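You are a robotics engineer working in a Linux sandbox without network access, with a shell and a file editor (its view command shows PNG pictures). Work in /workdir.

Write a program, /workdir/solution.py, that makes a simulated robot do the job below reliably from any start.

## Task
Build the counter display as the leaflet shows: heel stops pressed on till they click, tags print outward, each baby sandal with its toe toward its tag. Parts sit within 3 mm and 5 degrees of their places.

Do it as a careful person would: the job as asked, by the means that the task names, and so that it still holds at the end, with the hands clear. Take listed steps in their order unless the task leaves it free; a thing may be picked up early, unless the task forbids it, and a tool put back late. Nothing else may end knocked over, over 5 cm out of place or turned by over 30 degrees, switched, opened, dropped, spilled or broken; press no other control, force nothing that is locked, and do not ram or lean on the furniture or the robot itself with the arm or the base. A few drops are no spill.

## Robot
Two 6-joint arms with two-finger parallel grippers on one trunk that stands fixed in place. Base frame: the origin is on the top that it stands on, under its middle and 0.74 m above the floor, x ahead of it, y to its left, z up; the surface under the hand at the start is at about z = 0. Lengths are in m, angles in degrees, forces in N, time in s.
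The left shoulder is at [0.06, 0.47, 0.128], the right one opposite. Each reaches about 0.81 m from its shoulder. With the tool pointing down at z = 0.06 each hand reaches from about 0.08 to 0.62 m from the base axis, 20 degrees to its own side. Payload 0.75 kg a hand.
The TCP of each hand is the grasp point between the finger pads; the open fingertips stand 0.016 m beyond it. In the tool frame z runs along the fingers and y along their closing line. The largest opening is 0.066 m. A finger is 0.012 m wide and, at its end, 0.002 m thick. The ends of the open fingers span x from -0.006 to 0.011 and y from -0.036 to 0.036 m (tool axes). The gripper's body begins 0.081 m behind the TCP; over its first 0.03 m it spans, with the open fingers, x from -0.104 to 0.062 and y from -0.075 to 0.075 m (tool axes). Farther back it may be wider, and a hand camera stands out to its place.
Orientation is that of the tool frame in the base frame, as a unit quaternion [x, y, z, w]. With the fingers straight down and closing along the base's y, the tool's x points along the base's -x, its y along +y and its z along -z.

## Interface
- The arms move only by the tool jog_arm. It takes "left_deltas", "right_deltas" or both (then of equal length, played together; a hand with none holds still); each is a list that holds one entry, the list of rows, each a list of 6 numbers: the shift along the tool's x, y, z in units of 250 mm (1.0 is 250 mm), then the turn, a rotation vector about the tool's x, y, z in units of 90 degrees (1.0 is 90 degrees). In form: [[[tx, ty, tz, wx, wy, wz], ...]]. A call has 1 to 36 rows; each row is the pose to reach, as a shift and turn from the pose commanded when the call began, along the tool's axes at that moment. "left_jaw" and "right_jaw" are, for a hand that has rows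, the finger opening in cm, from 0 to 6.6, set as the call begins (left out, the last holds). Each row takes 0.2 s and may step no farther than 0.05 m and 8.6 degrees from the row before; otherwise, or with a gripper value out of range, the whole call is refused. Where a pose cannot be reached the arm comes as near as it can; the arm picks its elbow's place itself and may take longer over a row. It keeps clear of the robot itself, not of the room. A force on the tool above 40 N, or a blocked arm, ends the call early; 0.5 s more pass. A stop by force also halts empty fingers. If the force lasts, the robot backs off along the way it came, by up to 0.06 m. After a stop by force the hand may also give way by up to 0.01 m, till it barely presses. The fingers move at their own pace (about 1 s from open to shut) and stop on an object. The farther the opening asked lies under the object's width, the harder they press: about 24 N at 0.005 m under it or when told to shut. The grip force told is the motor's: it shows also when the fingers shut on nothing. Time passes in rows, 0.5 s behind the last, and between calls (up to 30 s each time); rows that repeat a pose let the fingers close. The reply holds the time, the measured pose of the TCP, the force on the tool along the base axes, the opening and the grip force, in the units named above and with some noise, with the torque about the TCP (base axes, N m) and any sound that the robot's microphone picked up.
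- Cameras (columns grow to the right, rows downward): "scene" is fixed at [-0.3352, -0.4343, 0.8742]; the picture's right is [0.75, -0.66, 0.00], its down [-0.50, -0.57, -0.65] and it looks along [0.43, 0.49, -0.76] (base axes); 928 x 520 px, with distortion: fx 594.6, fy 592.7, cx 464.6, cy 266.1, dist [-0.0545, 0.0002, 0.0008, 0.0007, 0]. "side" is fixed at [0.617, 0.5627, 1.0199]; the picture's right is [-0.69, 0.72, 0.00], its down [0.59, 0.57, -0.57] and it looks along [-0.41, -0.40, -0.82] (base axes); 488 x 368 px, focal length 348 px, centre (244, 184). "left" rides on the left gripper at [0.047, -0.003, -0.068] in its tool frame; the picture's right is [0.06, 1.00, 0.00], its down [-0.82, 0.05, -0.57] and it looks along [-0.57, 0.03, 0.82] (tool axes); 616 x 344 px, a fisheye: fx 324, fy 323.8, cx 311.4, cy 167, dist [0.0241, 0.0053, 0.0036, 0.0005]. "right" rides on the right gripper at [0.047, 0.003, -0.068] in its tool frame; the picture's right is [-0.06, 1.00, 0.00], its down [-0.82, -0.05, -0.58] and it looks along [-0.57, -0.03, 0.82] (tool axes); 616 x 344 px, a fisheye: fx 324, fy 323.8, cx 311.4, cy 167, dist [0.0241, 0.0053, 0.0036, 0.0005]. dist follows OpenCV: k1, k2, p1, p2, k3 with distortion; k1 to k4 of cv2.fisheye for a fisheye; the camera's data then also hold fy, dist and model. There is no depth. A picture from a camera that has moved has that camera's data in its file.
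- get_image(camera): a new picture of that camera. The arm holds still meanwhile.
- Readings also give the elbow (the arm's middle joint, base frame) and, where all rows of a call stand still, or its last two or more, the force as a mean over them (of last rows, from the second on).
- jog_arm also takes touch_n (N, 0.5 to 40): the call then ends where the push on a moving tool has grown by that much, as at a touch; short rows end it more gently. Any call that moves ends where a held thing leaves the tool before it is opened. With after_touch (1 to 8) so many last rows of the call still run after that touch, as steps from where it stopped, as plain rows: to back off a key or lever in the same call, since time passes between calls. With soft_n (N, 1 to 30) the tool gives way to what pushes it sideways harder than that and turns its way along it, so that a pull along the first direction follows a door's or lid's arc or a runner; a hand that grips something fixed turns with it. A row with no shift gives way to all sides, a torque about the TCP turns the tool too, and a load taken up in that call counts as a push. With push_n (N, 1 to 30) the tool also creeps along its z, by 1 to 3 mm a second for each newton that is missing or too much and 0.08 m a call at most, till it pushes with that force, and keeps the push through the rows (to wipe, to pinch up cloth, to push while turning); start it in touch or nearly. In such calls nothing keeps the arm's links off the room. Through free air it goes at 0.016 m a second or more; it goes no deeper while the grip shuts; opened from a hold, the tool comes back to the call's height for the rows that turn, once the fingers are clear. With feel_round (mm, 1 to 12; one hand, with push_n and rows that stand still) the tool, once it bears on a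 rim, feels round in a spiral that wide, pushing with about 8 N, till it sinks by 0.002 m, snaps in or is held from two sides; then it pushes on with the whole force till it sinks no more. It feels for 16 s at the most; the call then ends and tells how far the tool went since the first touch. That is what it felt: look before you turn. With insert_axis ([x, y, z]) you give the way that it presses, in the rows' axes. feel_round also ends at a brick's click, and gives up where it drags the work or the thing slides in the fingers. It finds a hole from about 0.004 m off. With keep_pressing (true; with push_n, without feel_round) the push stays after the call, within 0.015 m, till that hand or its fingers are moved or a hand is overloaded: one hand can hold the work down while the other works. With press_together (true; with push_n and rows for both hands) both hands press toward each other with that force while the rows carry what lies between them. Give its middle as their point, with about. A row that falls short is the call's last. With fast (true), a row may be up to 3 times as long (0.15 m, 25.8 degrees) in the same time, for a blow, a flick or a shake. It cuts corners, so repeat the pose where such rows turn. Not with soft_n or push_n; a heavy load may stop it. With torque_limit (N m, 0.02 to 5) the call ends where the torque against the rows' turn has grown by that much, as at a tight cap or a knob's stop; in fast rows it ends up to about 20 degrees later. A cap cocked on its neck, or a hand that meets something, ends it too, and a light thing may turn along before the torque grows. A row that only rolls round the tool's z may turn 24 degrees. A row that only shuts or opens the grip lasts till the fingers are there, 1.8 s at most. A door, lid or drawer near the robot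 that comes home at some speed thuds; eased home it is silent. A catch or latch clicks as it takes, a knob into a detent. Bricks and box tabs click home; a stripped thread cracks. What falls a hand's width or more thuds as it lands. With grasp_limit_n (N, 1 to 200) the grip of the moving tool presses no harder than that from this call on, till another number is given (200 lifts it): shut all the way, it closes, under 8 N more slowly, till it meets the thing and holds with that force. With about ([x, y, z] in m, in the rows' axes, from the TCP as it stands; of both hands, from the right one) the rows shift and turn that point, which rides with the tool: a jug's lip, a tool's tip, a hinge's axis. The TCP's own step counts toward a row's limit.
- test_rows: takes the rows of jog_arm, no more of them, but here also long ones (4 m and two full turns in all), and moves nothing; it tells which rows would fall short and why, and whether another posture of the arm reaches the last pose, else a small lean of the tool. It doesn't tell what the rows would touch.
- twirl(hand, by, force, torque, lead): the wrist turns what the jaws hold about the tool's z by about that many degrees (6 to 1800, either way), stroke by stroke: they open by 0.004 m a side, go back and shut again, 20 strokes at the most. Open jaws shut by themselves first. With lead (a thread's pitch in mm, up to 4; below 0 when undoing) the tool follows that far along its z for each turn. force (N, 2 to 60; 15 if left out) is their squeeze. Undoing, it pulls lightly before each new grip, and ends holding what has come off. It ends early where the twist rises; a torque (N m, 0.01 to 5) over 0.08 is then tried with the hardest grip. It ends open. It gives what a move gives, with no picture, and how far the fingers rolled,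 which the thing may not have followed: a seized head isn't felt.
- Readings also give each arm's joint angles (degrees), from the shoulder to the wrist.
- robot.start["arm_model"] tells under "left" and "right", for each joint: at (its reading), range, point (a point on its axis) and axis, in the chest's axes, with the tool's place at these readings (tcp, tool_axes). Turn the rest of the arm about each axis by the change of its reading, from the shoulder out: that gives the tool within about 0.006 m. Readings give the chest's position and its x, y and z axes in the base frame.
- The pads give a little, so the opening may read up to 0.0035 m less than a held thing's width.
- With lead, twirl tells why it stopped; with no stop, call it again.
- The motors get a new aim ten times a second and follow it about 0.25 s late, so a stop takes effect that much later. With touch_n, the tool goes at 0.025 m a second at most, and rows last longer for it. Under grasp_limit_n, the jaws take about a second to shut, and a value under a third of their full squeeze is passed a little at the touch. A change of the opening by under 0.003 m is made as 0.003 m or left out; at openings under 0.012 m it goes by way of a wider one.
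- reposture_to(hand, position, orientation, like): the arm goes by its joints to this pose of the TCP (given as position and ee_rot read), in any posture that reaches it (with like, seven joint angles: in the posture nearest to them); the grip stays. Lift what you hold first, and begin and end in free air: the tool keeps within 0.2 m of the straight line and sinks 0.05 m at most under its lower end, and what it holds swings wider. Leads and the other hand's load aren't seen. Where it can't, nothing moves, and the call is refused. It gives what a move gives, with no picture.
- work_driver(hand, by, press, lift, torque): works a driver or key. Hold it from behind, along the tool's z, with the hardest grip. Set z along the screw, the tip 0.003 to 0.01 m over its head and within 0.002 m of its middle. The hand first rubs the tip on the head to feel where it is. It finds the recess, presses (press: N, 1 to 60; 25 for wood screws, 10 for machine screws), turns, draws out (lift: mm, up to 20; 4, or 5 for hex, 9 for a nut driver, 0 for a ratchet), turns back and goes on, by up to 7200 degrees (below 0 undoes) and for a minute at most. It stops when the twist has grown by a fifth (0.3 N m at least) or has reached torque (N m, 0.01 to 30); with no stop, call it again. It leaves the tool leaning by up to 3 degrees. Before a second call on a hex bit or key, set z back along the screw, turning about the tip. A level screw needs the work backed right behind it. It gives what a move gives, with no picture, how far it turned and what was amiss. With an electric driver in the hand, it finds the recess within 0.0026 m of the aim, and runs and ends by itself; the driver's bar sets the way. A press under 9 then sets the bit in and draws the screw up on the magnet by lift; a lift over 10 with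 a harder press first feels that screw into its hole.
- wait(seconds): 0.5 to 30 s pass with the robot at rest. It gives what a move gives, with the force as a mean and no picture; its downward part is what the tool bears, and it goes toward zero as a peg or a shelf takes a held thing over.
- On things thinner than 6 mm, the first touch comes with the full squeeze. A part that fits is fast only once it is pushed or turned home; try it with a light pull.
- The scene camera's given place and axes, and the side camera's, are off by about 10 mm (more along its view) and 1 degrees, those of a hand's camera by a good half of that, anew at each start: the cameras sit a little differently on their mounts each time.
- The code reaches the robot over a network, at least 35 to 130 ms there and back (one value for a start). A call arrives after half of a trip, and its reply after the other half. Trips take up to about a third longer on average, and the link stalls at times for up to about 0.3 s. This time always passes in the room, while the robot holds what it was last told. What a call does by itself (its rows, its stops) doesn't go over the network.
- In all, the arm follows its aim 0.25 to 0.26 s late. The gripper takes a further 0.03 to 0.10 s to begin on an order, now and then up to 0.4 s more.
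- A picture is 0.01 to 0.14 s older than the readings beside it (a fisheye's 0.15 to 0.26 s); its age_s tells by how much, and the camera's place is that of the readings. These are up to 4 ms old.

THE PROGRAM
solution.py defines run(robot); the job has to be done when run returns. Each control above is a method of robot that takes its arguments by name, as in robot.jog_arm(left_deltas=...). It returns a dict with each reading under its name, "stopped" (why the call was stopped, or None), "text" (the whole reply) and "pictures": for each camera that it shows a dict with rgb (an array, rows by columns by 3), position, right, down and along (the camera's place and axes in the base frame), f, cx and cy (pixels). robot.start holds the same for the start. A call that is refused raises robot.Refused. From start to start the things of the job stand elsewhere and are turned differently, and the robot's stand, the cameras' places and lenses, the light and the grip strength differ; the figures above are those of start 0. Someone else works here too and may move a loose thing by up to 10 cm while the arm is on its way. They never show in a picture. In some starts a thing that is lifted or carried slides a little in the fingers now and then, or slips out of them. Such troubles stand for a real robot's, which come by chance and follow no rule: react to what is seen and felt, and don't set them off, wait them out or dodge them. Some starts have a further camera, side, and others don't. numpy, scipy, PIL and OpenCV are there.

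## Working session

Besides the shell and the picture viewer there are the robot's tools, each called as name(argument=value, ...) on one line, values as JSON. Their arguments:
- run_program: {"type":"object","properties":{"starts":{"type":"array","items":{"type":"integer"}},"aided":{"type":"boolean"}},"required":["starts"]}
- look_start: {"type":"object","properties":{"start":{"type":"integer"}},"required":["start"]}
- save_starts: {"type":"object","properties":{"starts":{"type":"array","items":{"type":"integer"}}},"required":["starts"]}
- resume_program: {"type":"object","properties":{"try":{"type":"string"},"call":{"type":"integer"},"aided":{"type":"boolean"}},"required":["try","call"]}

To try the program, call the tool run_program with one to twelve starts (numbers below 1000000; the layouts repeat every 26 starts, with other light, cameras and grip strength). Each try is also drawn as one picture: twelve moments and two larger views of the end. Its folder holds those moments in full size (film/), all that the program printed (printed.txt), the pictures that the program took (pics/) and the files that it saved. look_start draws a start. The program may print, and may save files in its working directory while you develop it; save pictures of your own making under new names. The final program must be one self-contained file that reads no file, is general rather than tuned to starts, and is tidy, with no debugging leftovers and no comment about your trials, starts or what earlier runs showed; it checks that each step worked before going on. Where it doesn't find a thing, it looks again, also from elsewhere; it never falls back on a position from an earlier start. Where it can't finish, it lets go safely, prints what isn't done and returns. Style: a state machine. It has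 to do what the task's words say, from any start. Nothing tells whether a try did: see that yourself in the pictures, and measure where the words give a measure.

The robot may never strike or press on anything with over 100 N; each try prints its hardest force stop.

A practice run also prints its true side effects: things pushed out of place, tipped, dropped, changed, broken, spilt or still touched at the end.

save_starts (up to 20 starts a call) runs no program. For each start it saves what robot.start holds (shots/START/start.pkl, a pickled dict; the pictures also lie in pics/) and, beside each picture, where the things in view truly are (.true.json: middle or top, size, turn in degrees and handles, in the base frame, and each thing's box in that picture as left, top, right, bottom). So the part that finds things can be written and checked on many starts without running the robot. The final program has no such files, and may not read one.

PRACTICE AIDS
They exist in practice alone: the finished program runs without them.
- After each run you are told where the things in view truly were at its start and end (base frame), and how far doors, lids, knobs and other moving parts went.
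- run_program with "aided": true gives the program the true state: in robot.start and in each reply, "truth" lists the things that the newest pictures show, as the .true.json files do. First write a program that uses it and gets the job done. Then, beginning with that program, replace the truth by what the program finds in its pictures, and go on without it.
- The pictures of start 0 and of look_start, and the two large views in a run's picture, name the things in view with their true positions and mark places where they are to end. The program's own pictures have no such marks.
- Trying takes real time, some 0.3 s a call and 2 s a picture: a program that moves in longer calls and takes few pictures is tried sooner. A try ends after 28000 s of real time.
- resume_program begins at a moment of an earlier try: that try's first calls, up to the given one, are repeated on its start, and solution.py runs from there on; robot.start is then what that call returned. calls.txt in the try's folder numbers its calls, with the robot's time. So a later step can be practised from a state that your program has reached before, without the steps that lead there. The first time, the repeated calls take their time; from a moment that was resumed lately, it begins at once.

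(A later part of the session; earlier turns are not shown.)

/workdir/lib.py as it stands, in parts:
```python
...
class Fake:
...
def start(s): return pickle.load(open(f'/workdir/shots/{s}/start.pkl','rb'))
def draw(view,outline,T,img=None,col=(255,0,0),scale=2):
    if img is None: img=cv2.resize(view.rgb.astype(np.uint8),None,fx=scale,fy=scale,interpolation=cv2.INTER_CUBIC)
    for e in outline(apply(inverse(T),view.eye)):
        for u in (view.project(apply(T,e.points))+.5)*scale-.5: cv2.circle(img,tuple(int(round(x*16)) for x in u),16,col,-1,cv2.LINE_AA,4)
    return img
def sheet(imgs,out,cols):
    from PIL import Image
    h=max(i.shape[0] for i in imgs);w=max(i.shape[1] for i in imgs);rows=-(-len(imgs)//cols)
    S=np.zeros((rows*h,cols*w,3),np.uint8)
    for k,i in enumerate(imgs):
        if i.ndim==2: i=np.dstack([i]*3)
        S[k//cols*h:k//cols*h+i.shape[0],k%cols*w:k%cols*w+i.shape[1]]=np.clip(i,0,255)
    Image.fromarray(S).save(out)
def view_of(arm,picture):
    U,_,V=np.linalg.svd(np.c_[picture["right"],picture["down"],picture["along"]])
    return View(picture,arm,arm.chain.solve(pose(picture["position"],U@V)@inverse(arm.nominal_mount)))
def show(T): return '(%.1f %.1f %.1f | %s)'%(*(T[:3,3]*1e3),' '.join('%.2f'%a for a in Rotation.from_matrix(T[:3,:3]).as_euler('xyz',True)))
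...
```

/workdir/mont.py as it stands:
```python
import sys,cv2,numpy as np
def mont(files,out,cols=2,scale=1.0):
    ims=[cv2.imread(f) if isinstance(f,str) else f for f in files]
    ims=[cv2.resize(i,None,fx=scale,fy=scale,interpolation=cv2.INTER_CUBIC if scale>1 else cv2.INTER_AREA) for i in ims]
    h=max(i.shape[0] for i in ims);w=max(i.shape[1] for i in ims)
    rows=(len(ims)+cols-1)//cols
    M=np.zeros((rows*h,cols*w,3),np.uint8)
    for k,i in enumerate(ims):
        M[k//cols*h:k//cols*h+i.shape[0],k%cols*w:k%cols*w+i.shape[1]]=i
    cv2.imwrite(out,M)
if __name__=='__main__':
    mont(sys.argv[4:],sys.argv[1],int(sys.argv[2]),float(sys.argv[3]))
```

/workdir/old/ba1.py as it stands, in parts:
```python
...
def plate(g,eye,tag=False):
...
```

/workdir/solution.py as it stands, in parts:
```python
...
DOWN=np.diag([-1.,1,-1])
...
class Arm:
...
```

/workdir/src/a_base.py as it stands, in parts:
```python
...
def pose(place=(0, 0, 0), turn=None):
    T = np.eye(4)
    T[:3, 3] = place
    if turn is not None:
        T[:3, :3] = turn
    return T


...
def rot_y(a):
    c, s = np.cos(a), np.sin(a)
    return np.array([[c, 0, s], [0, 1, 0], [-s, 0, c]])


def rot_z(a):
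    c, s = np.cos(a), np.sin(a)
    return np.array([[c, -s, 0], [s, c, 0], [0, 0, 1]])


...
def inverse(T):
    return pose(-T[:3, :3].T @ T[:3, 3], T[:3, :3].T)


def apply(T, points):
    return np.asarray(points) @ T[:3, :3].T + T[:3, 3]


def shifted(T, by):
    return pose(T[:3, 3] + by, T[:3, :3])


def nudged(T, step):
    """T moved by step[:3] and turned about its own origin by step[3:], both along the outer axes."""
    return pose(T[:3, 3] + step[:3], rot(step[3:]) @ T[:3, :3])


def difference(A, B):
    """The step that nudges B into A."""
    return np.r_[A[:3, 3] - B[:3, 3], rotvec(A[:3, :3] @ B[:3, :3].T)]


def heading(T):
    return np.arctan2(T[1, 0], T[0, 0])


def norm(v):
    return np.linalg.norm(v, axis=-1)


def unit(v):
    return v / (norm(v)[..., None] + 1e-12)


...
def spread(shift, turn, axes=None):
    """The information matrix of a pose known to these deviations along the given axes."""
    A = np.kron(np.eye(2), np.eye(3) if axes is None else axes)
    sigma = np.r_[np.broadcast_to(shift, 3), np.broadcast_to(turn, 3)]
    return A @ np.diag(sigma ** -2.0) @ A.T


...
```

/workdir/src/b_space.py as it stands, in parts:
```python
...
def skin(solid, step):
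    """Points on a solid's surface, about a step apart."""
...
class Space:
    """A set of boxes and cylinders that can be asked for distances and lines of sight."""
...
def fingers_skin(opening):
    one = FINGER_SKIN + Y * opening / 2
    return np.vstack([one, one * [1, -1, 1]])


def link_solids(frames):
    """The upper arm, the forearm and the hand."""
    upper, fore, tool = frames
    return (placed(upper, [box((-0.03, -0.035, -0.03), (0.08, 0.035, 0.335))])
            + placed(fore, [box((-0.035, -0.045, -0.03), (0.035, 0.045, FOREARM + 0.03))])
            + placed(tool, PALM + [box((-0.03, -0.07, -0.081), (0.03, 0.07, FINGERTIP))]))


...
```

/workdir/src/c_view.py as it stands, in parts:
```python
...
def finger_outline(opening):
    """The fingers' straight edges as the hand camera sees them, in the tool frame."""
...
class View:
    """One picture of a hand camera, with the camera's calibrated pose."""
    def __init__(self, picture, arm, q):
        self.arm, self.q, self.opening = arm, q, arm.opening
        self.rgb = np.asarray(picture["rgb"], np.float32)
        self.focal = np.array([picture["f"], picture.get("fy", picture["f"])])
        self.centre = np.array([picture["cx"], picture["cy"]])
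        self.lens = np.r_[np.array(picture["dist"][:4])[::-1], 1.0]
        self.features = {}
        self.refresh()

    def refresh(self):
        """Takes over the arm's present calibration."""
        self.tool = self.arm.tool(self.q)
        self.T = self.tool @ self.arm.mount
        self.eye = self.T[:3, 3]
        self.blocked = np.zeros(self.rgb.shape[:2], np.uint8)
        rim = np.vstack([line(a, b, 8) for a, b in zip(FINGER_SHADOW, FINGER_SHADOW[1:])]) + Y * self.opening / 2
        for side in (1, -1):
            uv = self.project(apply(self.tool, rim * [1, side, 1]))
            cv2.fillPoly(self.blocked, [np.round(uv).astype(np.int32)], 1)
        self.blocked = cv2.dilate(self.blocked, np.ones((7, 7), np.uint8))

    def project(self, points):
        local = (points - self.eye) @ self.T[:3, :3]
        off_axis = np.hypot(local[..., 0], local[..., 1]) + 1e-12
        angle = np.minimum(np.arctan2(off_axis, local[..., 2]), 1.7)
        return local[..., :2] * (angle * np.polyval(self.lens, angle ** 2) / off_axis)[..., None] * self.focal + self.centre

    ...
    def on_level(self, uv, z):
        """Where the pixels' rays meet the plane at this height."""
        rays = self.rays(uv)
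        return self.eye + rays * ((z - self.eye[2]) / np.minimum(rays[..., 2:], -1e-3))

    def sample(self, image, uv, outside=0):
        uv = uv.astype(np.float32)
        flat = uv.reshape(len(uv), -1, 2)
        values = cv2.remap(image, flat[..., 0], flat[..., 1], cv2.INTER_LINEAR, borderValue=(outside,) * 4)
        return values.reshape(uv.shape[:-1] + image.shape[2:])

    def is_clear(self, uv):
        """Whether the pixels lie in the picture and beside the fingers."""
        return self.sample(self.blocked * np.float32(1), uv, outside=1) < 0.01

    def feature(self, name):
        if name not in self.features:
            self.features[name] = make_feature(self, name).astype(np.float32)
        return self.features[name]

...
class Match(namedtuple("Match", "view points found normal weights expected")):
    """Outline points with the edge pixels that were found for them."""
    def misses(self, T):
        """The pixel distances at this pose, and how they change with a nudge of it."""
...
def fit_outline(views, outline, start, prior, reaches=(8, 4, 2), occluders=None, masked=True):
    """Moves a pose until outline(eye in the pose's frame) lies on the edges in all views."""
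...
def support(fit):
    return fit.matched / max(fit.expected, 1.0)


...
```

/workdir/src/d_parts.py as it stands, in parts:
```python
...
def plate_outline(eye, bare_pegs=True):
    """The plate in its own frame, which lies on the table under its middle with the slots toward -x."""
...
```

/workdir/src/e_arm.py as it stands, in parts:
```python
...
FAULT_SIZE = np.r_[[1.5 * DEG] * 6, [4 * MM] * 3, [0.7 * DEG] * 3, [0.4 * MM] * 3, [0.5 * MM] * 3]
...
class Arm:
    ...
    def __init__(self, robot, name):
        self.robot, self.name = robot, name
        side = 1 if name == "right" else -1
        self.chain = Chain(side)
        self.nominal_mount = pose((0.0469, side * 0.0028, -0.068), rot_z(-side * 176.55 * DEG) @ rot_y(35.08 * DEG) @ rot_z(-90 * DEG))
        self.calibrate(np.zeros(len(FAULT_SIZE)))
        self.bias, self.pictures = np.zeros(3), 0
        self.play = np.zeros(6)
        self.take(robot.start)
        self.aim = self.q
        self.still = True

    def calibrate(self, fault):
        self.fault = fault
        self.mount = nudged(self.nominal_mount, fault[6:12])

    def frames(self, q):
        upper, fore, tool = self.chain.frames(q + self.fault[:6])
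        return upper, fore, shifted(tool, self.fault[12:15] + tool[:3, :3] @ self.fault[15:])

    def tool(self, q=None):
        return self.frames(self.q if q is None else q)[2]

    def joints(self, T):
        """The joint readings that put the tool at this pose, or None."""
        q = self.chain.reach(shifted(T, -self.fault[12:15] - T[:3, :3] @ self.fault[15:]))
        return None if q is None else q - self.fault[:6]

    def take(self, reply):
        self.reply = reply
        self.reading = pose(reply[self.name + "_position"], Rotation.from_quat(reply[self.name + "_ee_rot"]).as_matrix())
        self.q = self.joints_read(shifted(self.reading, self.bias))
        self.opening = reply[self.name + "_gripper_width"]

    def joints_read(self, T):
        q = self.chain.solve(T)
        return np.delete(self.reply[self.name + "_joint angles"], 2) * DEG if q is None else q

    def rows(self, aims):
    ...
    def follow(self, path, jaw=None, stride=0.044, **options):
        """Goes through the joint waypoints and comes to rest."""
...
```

View /workdir/v/a.png

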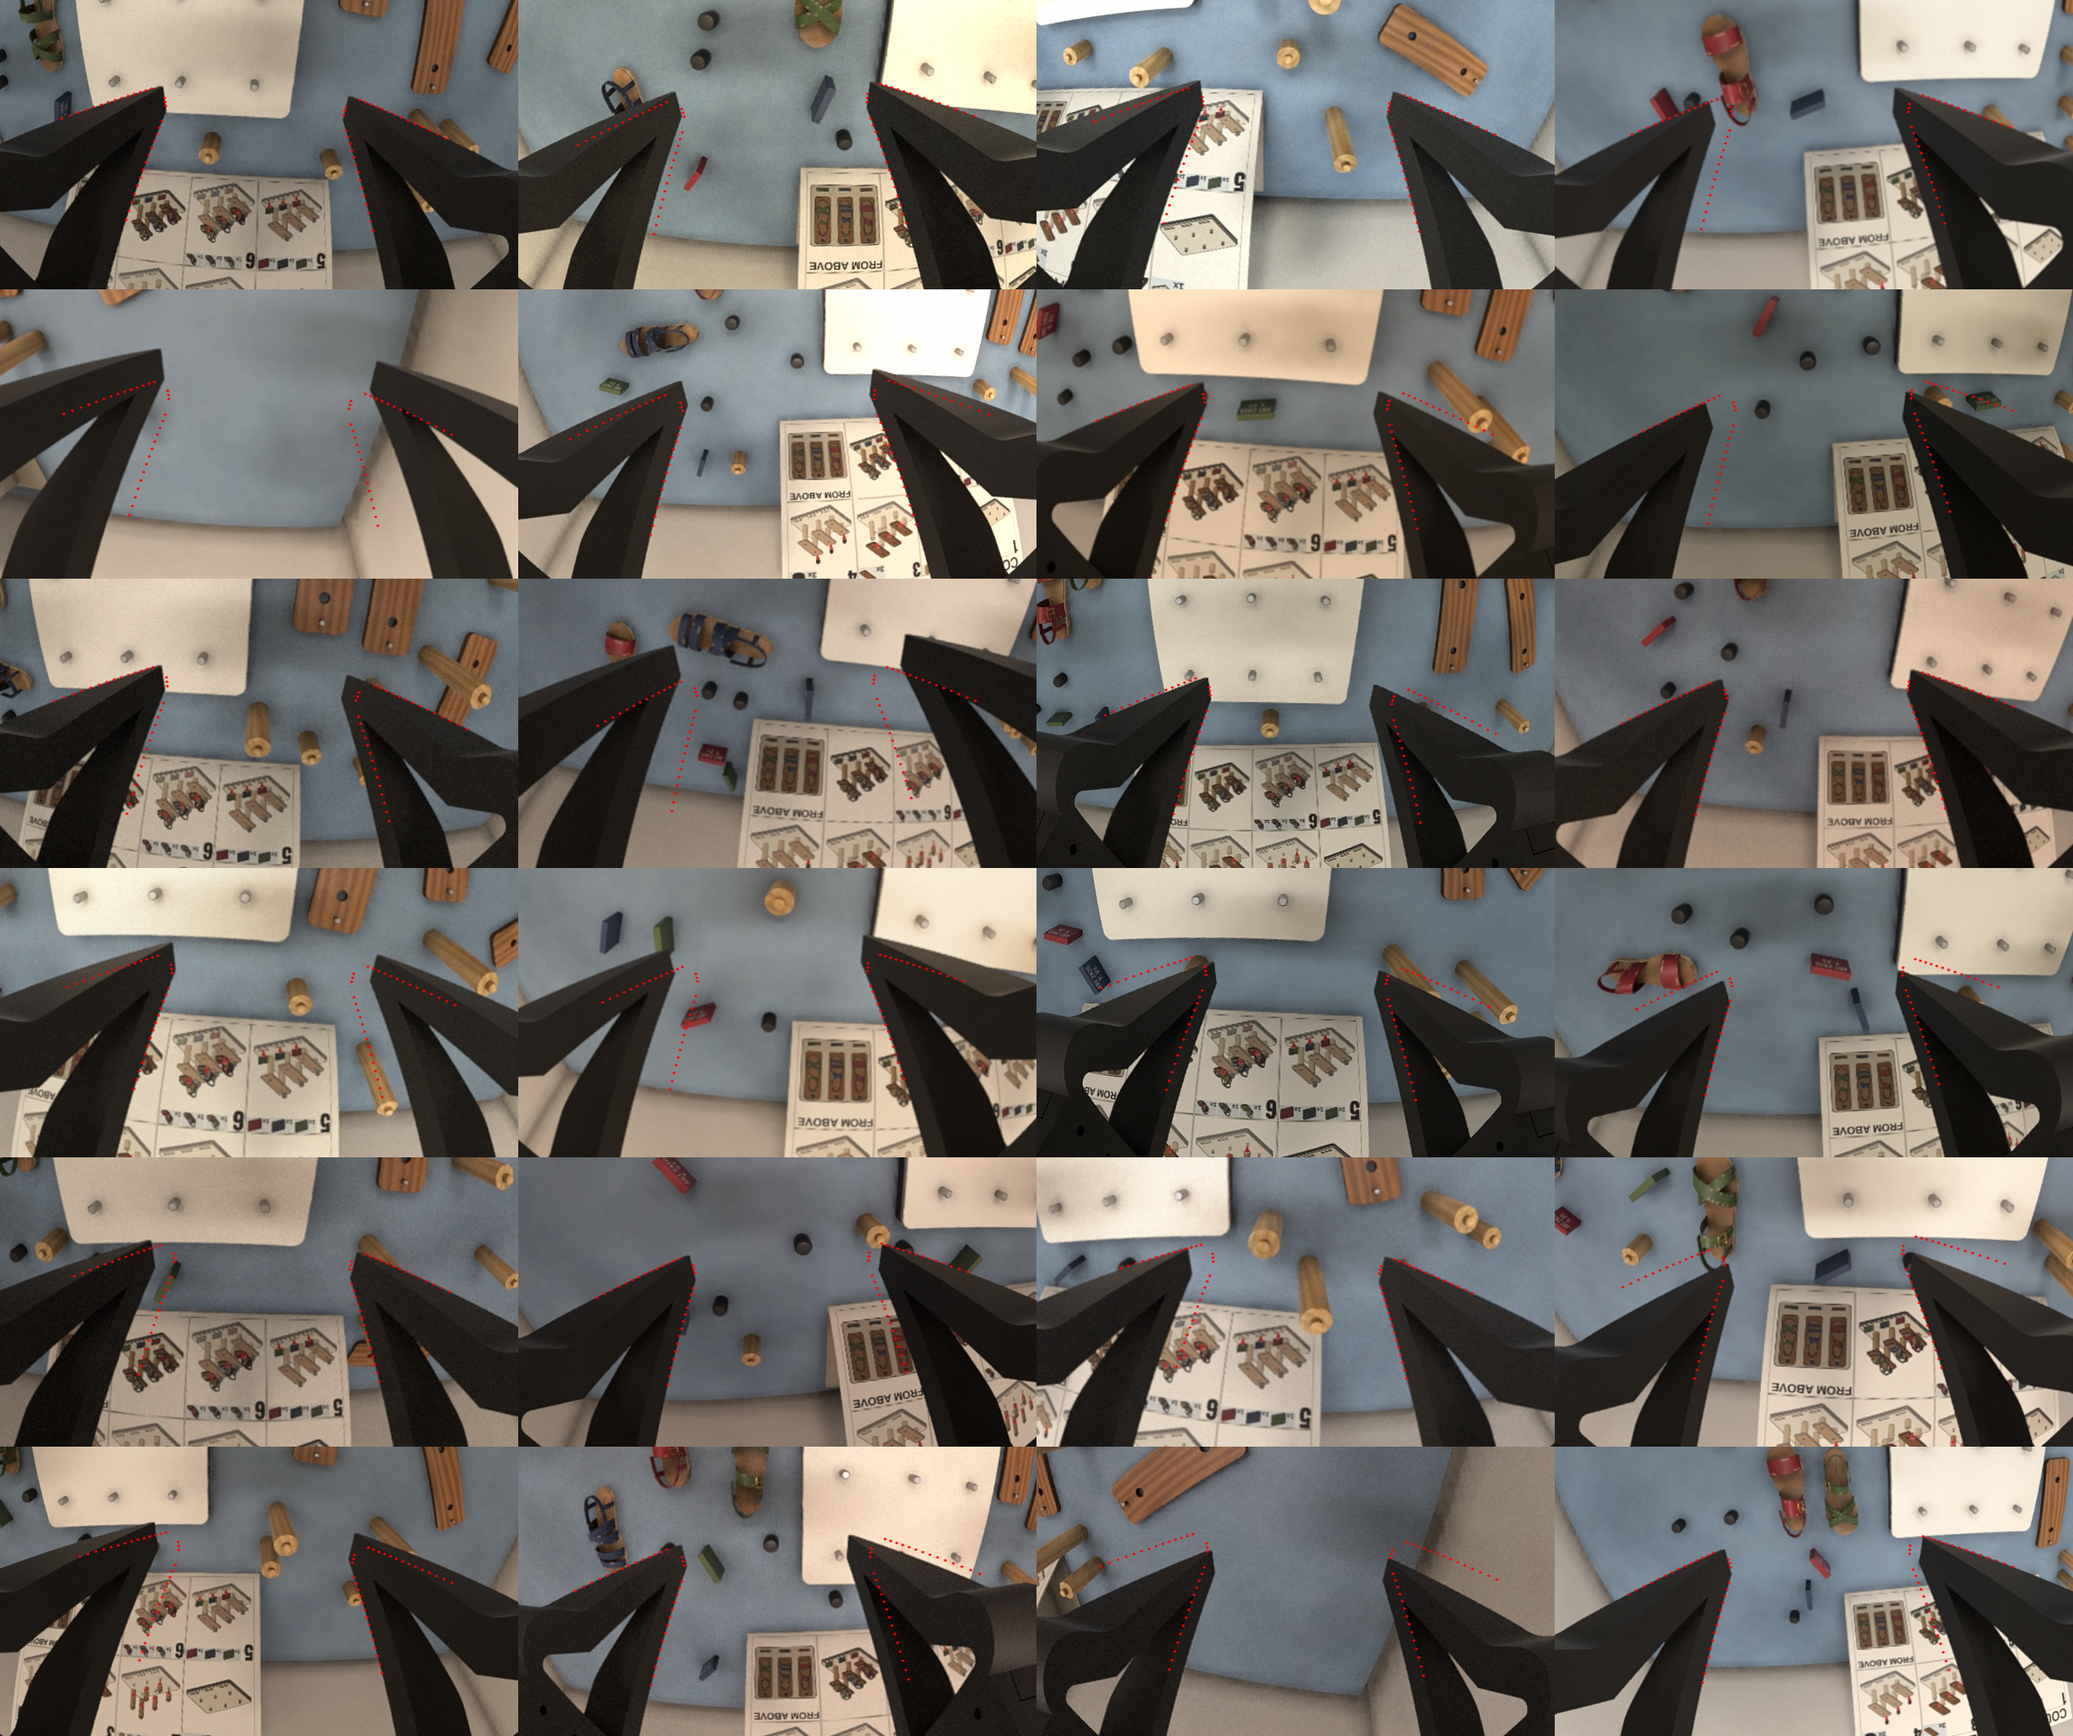

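```bash
cd /workdir && cat > t1.py <<'E'
exec(open('lib.py').read())
ims=[];out=[]
for s in range(26):
    st=start(s)
    for n in('left','right'):
        arm=Arm(Fake(st),n);v=view_of(arm,st['pictures'][n])
        t=time.time()
        f=fit_outline([v],lambda e:finger_outline(arm.opening),v.tool,spread(5*MM,1.*DEG),(48,24,12,6,3,2),masked=False)
        d=inverse(v.tool)@f.T
        out.append(support(f))
        if support(f)<.9: print(s,n,show(d),'%.2f %.2f'%(support(f),time.time()-t));ims.append(draw(v,lambda e:finger_outline(arm.opening),f.T,scale=1))
print(np.array(out))
sheet(ims[:6],'v/a.png',3)
E
python3 t1.py
```

```text
4 right (3.2 -6.7 -0.6 | 0.19 0.05 0.58) 0.32 0.01
[0.98 0.94 0.97 0.95 1.   0.98 0.98 1.   0.95 0.32 1.   0.95 0.98 1.   0.98 1.   0.95 0.92 0.95 0.98 0.95 0.97 1.   1.   1.   0.98 1.   1.   1.   0.97 0.98 1.   0.95 1.   1.   0.95 1.   1.   0.98
 0.97 0.97 0.98 0.94 1.   1.   0.98 0.95 1.   0.98 1.   1.   1.  ]
```

```bash
cd /workdir && python3 - <<'E'
import re
p='src/e_arm.py';s=open(p).read()
s=s.replace('''    def calibrate(self, fault):
        self.fault = fault
        self.mount = nudged(self.nominal_mount, fault[6:12])

    def frames(self, q):
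        upper, fore, tool = self.chain.frames(q + self.fault[:6])
        return upper, fore, shifted(tool, self.fault[12:15] + tool[:3, :3] @ self.fault[15:])

    def tool(self, q=None):
        return self.frames(self.q if q is None else q)[2]
''','''    def frames(self, q):
        upper, fore, tool = self.chain.frames(q + self.fault[:6])
        return upper, fore, shifted(tool, self.fault[12:15] + tool[:3, :3] @ self.fault[15:])

    def tool(self, q=None):
        return self.frames(self.q if q is None else q)[2]

    def mount(self):
        return nudged(self.nominal_mount, self.fault[6:12])

    def camera(self, q):
        return self.tool(q) @ self.mount()

    def slopes(self, function):
        """How each fault nudges the pose that the function returns."""
        fault, T, columns = self.fault, function(), []
        for step in 1e-5 * np.eye(len(fault)):
            self.fault = fault + step
            columns.append(difference(function(), T) / 1e-5)
        self.fault = fault
        return np.array(columns).T
''').replace("self.calibrate(np.zeros(len(FAULT_SIZE)))","self.fault = np.zeros(len(FAULT_SIZE))")
open(p,'w').write(s)
p='src/c_view.py';s=open(p).read()
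s=s.replace("self.T = self.tool @ self.arm.mount","self.T = self.arm.camera(self.q)")
s=s.replace('''        self.arm, self.q, self.opening = arm, q, arm.opening
''','''        self.picture, self.arm, self.q, self.opening = picture, arm, q, arm.opening
''')
open(p,'w').write(s)
E
cat > src/f_route.py <<'E'
# ---------------------------------------------------------------- routes through free air

UPPER_ARM_SOLID = box((-0.03, -0.035, -0.03), (0.08, 0.035, 0.335))
UPPER_SKIN = skin(box((-0.03, -0.035, 0.18), (0.08, 0.035, 0.335)), 0.055)
FORE_SKIN = skin(box((-0.035, -0.045, -0.03), (0.035, 0.045, FOREARM + 0.03)), 0.046)
LEVERS = np.array([0.8, 0.8, 0.55, 0.3, 0.33, 0.14])
ROUTE_MARGIN = 0.022


def perch(arm, bearing, radius, z, tilt=0.0):
    """A tool pose in the arm's own plane; the bearing counts from straight ahead toward the middle."""
    turn = rot_z(arm.chain.side * bearing)
    return pose(arm.chain.shoulder * [1, 1, 0] + turn @ X * radius + Z * z, turn @ rot_y(tilt) @ DOWN)


class Router:
    """Finds an arm's way through a space, with what its hand carries (points in the tool frame)."""

    def __init__(self, arm, space, opening, load=()):
        self.arm, self.space = arm, space
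        self.palm = PALM_SKIN
        self.tips = np.vstack([fingers_skin(opening), np.reshape(load, (-1, 3))])
        self.own = Space([UPPER_ARM_SOLID])

    def gap(self, q, limit=0.06):
        upper, fore, tool = self.arm.frames(q)
        palm, tips = apply(tool, self.palm), apply(tool, self.tips)
        for points in (tips, palm, apply(fore, FORE_SKIN), apply(upper, UPPER_SKIN)):
            limit = self.space.gap(points, limit)
        return min(limit, self.own.gap(apply(inverse(upper), np.vstack([palm[::3], tips[::3]])), limit))

    def is_free(self, a, b, margin_a=ROUTE_MARGIN, margin_b=ROUTE_MARGIN):
        """Whether the straight way in the joints keeps the margin, which may taper toward its ends."""
        length, gone = abs(b - a) @ LEVERS + 1e-9, 0.0
        while gone < length:
            margin = min(ROUTE_MARGIN, margin_a + 0.1 * gone, margin_b + 0.1 * (length - gone))
            spare = self.gap(a + (b - a) * gone / length) - margin
            if spare < 0:
                return False
            gone += max(0.008, 1.3 * spare)
        return True

    def ways_out(self, q):
        """Short straight ways from q into freer air, as lists of waypoints."""
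        T, ways = self.arm.tool(q), [[q]]
        margin = self.gap(q) - 2 * MM
        inward = unit((self.arm.chain.shoulder - T[:3, 3]) * [1, 1, 0])
        for direction in (Z, -T[:3, 2], unit(Z + inward), unit(Z - inward)):
            way = [q]
            for rise in (0.04, 0.09, 0.15, 0.22):
                step = self.arm.joints(shifted(T, direction * rise))
                if step is None or not self.is_free(way[-1], step, margin + 0.1 * (rise - 0.04)):
                    break
                way = way + [step]
                ways.append(way)
        return ways

    def route(self, a, b):
        """Joint waypoints from a to b, or None."""
        margin_a, margin_b = self.gap(a) - 2 * MM, self.gap(b) - 2 * MM
        if self.is_free(a, b, margin_a, margin_b):
            return [b]
        outs, ins = self.ways_out(a), self.ways_out(b)
        random = np.random.default_rng(0)
        vias = [[]]
        for _ in range(30):
            bearing = random.uniform(min(a[0], b[0]) - 0.3, max(a[0], b[0]) + 0.3)
            q = self.arm.joints(perch(self.arm, bearing, random.uniform(0.22, 0.42), random.uniform(0.2, 0.34), random.uniform(-0.3, 0.3)))
            if q is not None and self.gap(q) > 1.5 * ROUTE_MARGIN:
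                vias.append([np.r_[q[:5], random.choice([a[5], b[5], 0.0])]])
        options = [(out, via, back[::-1]) for out in outs for via in vias for back in ins]
        options.sort(key=lambda option: (abs(np.diff(sum(option, []), axis=0)) @ LEVERS).sum() + 0.5 * len(option[1]))
        known = {}
        for out, via, back in options:
            legs = list(zip([out[-1]] + via, via + [back[0]]))
            for p, q in legs:
                key = p.tobytes(), q.tobytes()
                if key not in known:
                    known[key] = self.is_free(p, q, margin_a if p is a else ROUTE_MARGIN, margin_b if q is b else ROUTE_MARGIN)
                if not known[key]:
                    break
            else:
                return self.shortened(out + via + back, margin_a, margin_b)[1:]
        return None

    def shortened(self, path, margin_a, margin_b):
        k = 1
        while k < len(path) - 1:
            if self.is_free(path[k - 1], path[k + 1], margin_a if k == 1 else ROUTE_MARGIN, margin_b if k == len(path) - 2 else ROUTE_MARGIN):
                path = path[:k] + path[k + 1:]
            else:
                k += 1
        return path


E
cat > src/g_calibration.py <<'E'
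# ---------------------------------------------------------------- calibration on the plate and the fingers

CELL = 0.004
GRID = np.stack(np.meshgrid(np.arange(-0.08, 0.76, CELL), np.arange(-0.74, 0.74, CELL), [0.0], indexing="ij"), -1)[:, :, 0]
PLATE_FREEDOM = np.array([1.0, 1.0, 0.3 * MM, 0.03 * DEG, 0.03 * DEG, 3.0])
Sighting = namedtuple("Sighting", "arm q seen information of_plate")


def from_above(view, image, z, occluders=None):
    """The image as it would lie on a level plane at this height, and where that plane is in view."""
    uv = view.project(GRID + Z * z)
    clear = view.is_clear(uv)
    return view.sample(image, uv), clear


def stencil(half_x, half_y, yaw, size):
    cells = np.stack(np.meshgrid(*[np.arange(-size, size + 1) * CELL] * 2, indexing="ij"), -1) @ rot_z(yaw)[:2, :2]
    return np.clip((np.array([half_x, half_y]) - abs(cells)) / CELL + 0.5, 0, 1).prod(-1).astype(np.float32)


def plate_guesses(view):
    """Poses at which a light, plain patch of the plate's size lies in the picture, the likeliest first."""
    light, clear = from_above(view, cv2.GaussianBlur(view.feature("light"), (0, 0), 1.5), PLATE_TOP)
    clear = clear.astype(np.float32)
    bright = clear * np.clip(1 + (light - np.percentile(light[clear > 0], 93)), 0, 1).astype(np.float32)
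    guesses = []
    for yaw in np.arange(-90, 90, 10) * DEG:
        inner = stencil(0.11, 0.125, yaw, 55)
        ring = stencil(0.14, 0.155, yaw, 55) - stencil(0.12, 0.135, yaw, 55)
        score = sum(sign * cv2.filter2D(bright, -1, kernel) / (cv2.filter2D(clear, -1, kernel) + 0.3 * kernel.sum())
                    for sign, kernel in ((1, inner), (-1, ring)))
        at = np.unravel_index(np.argmax(score), score.shape)
        guesses += [(score[at], pose(GRID[at], rot_z(yaw + turn))) for turn in (0, np.pi)]
    return [T for _, T in sorted(guesses, key=lambda guess: -guess[0])]


class Calibration:
    """Estimates both arms' faults and the plate's pose from all sightings together."""

    def __init__(self, arms):
        self.arms, self.sightings, self.plate = arms, [], None
        count = len(FAULT_SIZE)
        self.columns = {arm: slice(6 + k * count, 6 + (k + 1) * count) for k, arm in enumerate(arms)}
        self.prior = np.diag(np.r_[PLATE_FREEDOM, FAULT_SIZE, FAULT_SIZE] ** -2.0)
        self.information = self.prior

    @staticmethod
    def weakened(information, shift, turn):
        """The information left when the pose itself is only good to these deviations."""
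        return np.linalg.inv(np.linalg.inv(information + spread(1.0, 1.0)) + np.linalg.inv(spread(shift, turn)))

    def see_fingers(self, view):
        fits = [fit_outline([view], lambda eye: finger_outline(view.opening), view.tool @ pose((x, y, 0)),
                            spread(5 * MM, DEG), (48, 24, 12, 6, 3, 2), masked=False)
                for x in (0, -5 * MM, 5 * MM) for y in (0, -5 * MM, 5 * MM)]
        fit = max(fits, key=support)
        if support(fit) > 0.8:
            self.add(view, fit, 0.5 * MM, 0.4 * DEG, False)
        return support(fit) > 0.8

    def see_plate(self, view, occluders):
        """Adds a sighting of the plate if it shows well in the view."""
        known = any(s.of_plate and s.arm is view.arm for s in self.sightings)
        guesses = [self.plate] if known else plate_guesses(view)[:8]
        fits = [fit_outline([view], plate_outline, T, spread(0.02, 3 * DEG), reaches, occluders)
                for T in guesses for reaches in ((20, 12, 6, 3, 2, 2), (10, 6, 3, 2, 2), (4, 2, 2))]
        fit = max(fits, key=lambda fit: fit.matched)
        if fit.matched < 60 or support(fit) < 0.75:
            return False
        if self.plate is None:
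            self.plate = pose(fit.T[:3, 3] * [1, 1, 0], rot_z(heading(fit.T)))
        self.add(view, fit, 0.3 * MM, 0.07 * DEG, True)
        return True

    def add(self, view, fit, shift, turn, of_plate):
        axes = np.kron(np.eye(2), fit.T[:3, :3])
        information = axes.T @ self.weakened(fit.information, shift, turn) @ axes
        self.sightings.append(Sighting(view.arm, view.q, inverse(view.T) @ fit.T, information, of_plate))
        self.solve()
        view.refresh()

    def terms(self, sighting):
        """A sighting's miss and its slopes by all unknowns, along the seen thing's own axes."""
        arm = sighting.arm

        def seen():
            return (arm.camera(sighting.q) if sighting.of_plate else arm.mount()) @ sighting.seen
        slopes = np.zeros((6, len(self.prior)))
        slopes[:, :6] = -np.eye(6) * sighting.of_plate
        slopes[:, self.columns[arm]] = arm.slopes(seen)
        axes = np.kron(np.eye(2), seen()[:3, :3].T)
        return axes @ difference(seen(), self.plate if sighting.of_plate else np.eye(4)), axes @ slopes

    def solve(self):
        for _ in range(3):
            level = np.zeros(6) if self.plate is None else difference(self.plate, pose(self.plate[:3, 3] * [1, 1, 0], rot_z(heading(self.plate))))
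            information, pull = self.prior.copy(), self.prior @ np.concatenate([level] + [arm.fault for arm in self.arms])
            for sighting in self.sightings:
                miss, slopes = self.terms(sighting)
                weight = sighting.information
                if sighting is not self.sightings[-1]:
                    weight = weight / (1 + miss @ weight @ miss / 50)
                information += slopes.T @ weight @ slopes
                pull += slopes.T @ weight @ miss
            step = -np.linalg.solve(information, pull)
            if self.plate is not None:
                self.plate = nudged(self.plate, step[:6])
            for arm in self.arms:
                arm.fault = arm.fault + step[self.columns[arm]]
            self.information = information
            if abs(step).max() < 1e-3:
                break

    def forecast(self, view):
        """What a sighting of the plate in a view yet to be taken would add to the information."""
        edges = plate_outline(apply(inverse(self.plate), view.eye))
        points, along = np.vstack([e.points for e in edges]), np.vstack([e.along for e in edges])
        uv = view.project(apply(self.plate, points))
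        normal = unit(view.project(apply(self.plate, points + 1e-4 * along)) - uv) @ [[0, 1], [-1, 0]]
        clear = view.is_clear(uv + 10 * normal) & view.is_clear(uv - 10 * normal)
        if clear.mean() < 0.6:
            return None
        slope = Match(view, points[clear], uv[clear], normal[clear], None, None).misses(self.plate)[1]
        slopes = self.terms(Sighting(view.arm, view.q, inverse(view.T) @ self.plate, None, True))[1]
        slopes = np.kron(np.eye(2), self.plate[:3, :3]) @ slopes
        return slopes.T @ self.weakened(slope.T @ slope / 0.64, 0.3 * MM, 0.07 * DEG) @ slopes

    def best_viewpoints(self, last, router, count):
        """Joint angles from which further sightings of the plate tell the most about an arm."""
        arm, random, options = last.arm, np.random.default_rng(1), []
        for _ in range(6000):
            R = rot_z(random.uniform(-np.pi, np.pi)) @ rot(np.r_[random.uniform(-0.6, 0.6, 2), 0]) @ DOWN
            T = pose(self.plate[:3, 3] + np.r_[random.uniform(-0.3, 0.3, 2), random.uniform(0.17, 0.34)], R)
            camera = apply(inverse(T @ arm.nominal_mount), self.plate[:3, 3])
            q = arm.joints(T) if camera[2] > 0.8 * norm(camera) and camera[1] < 0 else None
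            if q is not None and len(options) < 70 and router.gap(q) > 0.03:
                gain = self.forecast(View(last.picture, arm, q))
                options += [(q, gain)] * (gain is not None)
        chosen, information = [], self.information
        for _ in range(min(count, len(options))):
            q, gain = options.pop(int(np.argmax([np.linalg.slogdet(information + gain)[1] for _, gain in options])))
            chosen, information = chosen + [q], information + gain
        return chosen


def in_order(start, stops):
    """The joint angles ordered into a short tour."""
    tour, stops = [start], list(stops)
    while stops:
        tour.append(stops.pop(int(np.argmin([(abs(q - tour[-1]) * [2, 2, 2, 1, 1, 1]).max() for q in stops]))))
    return tour[1:]


E
cat > build.py <<'E'
import glob,sys
mode=sys.argv[1] if len(sys.argv)>1 else 'dev'
s=''.join(open(f).read() for f in sorted(glob.glob('/workdir/src/[a-z]_*.py')))
if mode!='final':
    for f in ['dev/recorder.py']+sys.argv[2:]: s+='\n\n'+open('/workdir/'+f).read()
open('/workdir/solution.py','w').write(s.rstrip('\n')+'\n')
compile(s,'solution.py','exec');print(len(s.splitlines()),'lines')
E
mkdir -p dev && cat > dev/recorder.py <<'E'
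import pickle, traceback, time as _time
np.set_printoptions(precision=2, suppress=True, linewidth=200)
def show(T): return '(%.1f %.1f %.1f | %s)'%(*(T[:3,3]*1e3),' '.join('%.2f'%a for a in Rotation.from_matrix(T[:3,:3]).as_euler('xyz',True)))
class Recorder:
    def __init__(s, robot):
        s.robot=robot; s.Refused=robot.Refused; s.start=robot.start; s.log=[('start',{},s.slim(robot.start))]; s.extra={}
    def slim(s, r):
        r=dict(r); r['pictures']={k:{a:b for a,b in p.items() if a!='rgb'} for k,p in r.get('pictures',{}).items()}; return r
    def __getattr__(s, name):
        f=getattr(s.robot,name)
        def call(**k):
            r=f(**k); s.log.append((name,k,s.slim(r))); return r
        return call
    def save(s): pickle.dump((s.log,s.extra),open('log.pkl','wb'))
def run(robot):
    global REC
    REC=Recorder(robot)
    try: main(REC)
    except Exception: traceback.print_exc(file=__import__('sys').stdout)
    REC.save()
E
cat > dev/m1.py <<'E'
UNKNOWN=[box((-1,-1,0),(1,1,.13)),box((.5,-.5,0),(.8,.55,.15)),box((.56,-.5,0),(.8,.55,.3))]
SURVEY=((75,.2,.28,15),(45,.35,.28,15),(30,.4,.28,15),(30,.2,.28,15),(30,.2,.22,40),(0,.45,.33,-15),(0,.3,.28,15),(-30,.2,.28,15))
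def main(robot):
    arms=[Arm(robot,n) for n in('left','right')]
    cal=Calibration(arms);views=[];REC.extra['views']=shots=[]
    def others(arm): return [s for a in arms if a is not arm for s in link_solids(a.frames(a.q))]
    def router(arm): return Router(arm,Space(UNKNOWN+WALLS+TRUNK+others(arm)),arm.opening)
    def go(arm,q):
        t=_time.process_time();p=router(arm).route(arm.aim,q)
        if p is None: print('no route',q/DEG,router(arm).gap(q));return False
        try: arm.follow(p)
        except Trouble as e: print(e,arm.reply['text'][:300]);return False
        return True
    def look(arm,tag):
        v=arm.look();views.append(v);shots.append((len(REC.log)-1,arm.name,v.q,tag))
        occ=Space(TRUNK+others(arm)+link_solids(arm.frames(arm.q))[:2])
        if sum(s.arm is arm and not s.of_plate for s in cal.sightings)<3: print('fingers',cal.see_fingers(v),end=' ')
        ok=cal.see_plate(v,occ);print(tag,arm.name,ok,None if cal.plate is None else show(cal.plate),'t %.0f cpu %.0f'%(arm.reply['t'],_time.process_time()));return v,ok
    go(arms[1],arms[1].joints(perch(arms[1],0,.28,.28)))
    for arm in arms:
        for o in((60,.46,.3,-20),(45,.48,.3,-20),(70,.42,.32,-20),(55,.52,.3,-30)):
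            q=arm.joints(perch(arm,o[0]*DEG,o[1],o[2],o[3]*DEG))
            if q is not None and go(arm,q):
                v,ok=look(arm,'over')
                if ok: break
        for q in in_order(arm.aim,cal.best_viewpoints(v,router(arm),5)):
            if go(arm,q): look(arm,'cal')
        for dy in (-.13,):
            for tilt in (-35,):
                T=pose((.46,cal.plate[1,3]+dy,.2),rot_y(tilt*DEG)@rot_y(-20*DEG)@DOWN);q=arm.joints(T)
                if q is not None and router(arm).gap(q)>.02 and go(arm,q): look(arm,'leaflet')
        for o in SURVEY:
            q=arm.joints(perch(arm,o[0]*DEG,o[1],o[2],o[3]*DEG))
            if q is not None and go(arm,q): look(arm,'survey')
        go(arm,arm.joints(perch(arm,0,.28,.28)))
    for s in cal.sightings:
        m,_=cal.terms(s);print(s.arm.name,s.of_plate,m/([MM]*3+[DEG]*3),'%.1f'%(m@s.information@m))
    U=np.r_[[DEG]*6,[MM]*3,[DEG]*3,[MM]*6];sd=np.sqrt(np.diag(np.linalg.inv(cal.information)))
    for a in arms: print(a.fault/U);print(sd[cal.columns[a]]/U)
    REC.extra.update(plate=cal.plate,faults={a.name:a.fault for a in arms})
E
cat > t2.py <<'E'
exec(open('lib.py').read())
st=start(0);arm=Arm(Fake(st),'left')
for o in((60,.46,.3,-20),(45,.48,.3,-20),(70,.42,.32,-20),(55,.52,.3,-30),(0,.28,.28,0)):
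    T=perch(arm,o[0]*DEG,o[1],o[2],o[3]*DEG);q=arm.joints(T);print(show(T),None if q is None else q/DEG)
    if q is not None:
        v=View(st['pictures']['left'],arm,q);print(v.on_level(np.array([[308,0],[308,90],[308,170]]),0)[:,:2].ravel())
E
python3 t2.py; python3 build.py dev dev/m1.py
```

```text
(290.0 71.6 300.0 | 180.00 20.00 120.00) [60.    7.88 68.49  0.   83.62  0.  ]
[ 0.34 -0.02  0.41 -0.14  0.52 -0.3 ]
(399.4 130.6 300.0 | 180.00 20.00 135.00) [45.   12.36 62.3  -0.   85.34  0.  ]
[ 0.47  0.06  0.57 -0.04  0.72 -0.17]
(203.6 75.3 320.0 | 180.00 20.00 110.00) [70.    0.59 73.89  0.   85.52 -0.  ]
[ 0.24 -0.03  0.29 -0.17  0.38 -0.36]
(358.3 44.0 300.0 | 180.00 30.00 125.00) [55.   13.46 63.63  0.   72.91  0.  ]
[ 0.45 -0.1   0.56 -0.24  0.75 -0.49]
(340.0 470.0 280.0 | 180.00 0.00 180.00) [ -0.   -14.3   95.43  -0.    98.88  -0.  ]
[0.33 0.47 0.43 0.47 0.54 0.48]
909 lines
```

```bash
cd /workdir && sed -i 's/for o in((60,.46,.3,-20),(45,.48,.3,-20),(70,.42,.32,-20),(55,.52,.3,-30)/for o in((62,.4,.3,0),(64,.48,.28,-10),(45,.36,.3,0),(75,.4,.3,0)/' t2.py dev/m1.py && python3 t2.py && python3 build.py dev dev/m1.py
```

```text
(247.8 116.8 300.0 | 180.00 0.00 118.00) [ 62.    10.46  62.58  -0.   106.96  -0.  ]
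[ 0.24  0.12  0.3   0.03  0.36 -0.07]
(270.4 38.6 280.0 | 180.00 10.00 116.00) [64.   19.92 53.25 -0.   96.84  0.  ]
[ 0.28  0.    0.34 -0.09  0.4  -0.22]
(314.6 215.4 300.0 | 180.00 0.00 135.00) [ 45.     1.85  73.91  -0.   104.24   0.  ]
[0.3  0.22 0.39 0.15 0.47 0.07]
(163.5 83.6 300.0 | -180.00 0.00 105.00) [ 75.    10.46  62.58  -0.   106.96   0.  ]
[ 0.16  0.09  0.19 -0.01  0.23 -0.12]
(340.0 470.0 280.0 | 180.00 0.00 180.00) [ -0.   -14.3   95.43  -0.    98.88  -0.  ]
[0.33 0.47 0.43 0.47 0.54 0.48]
909 lines
```

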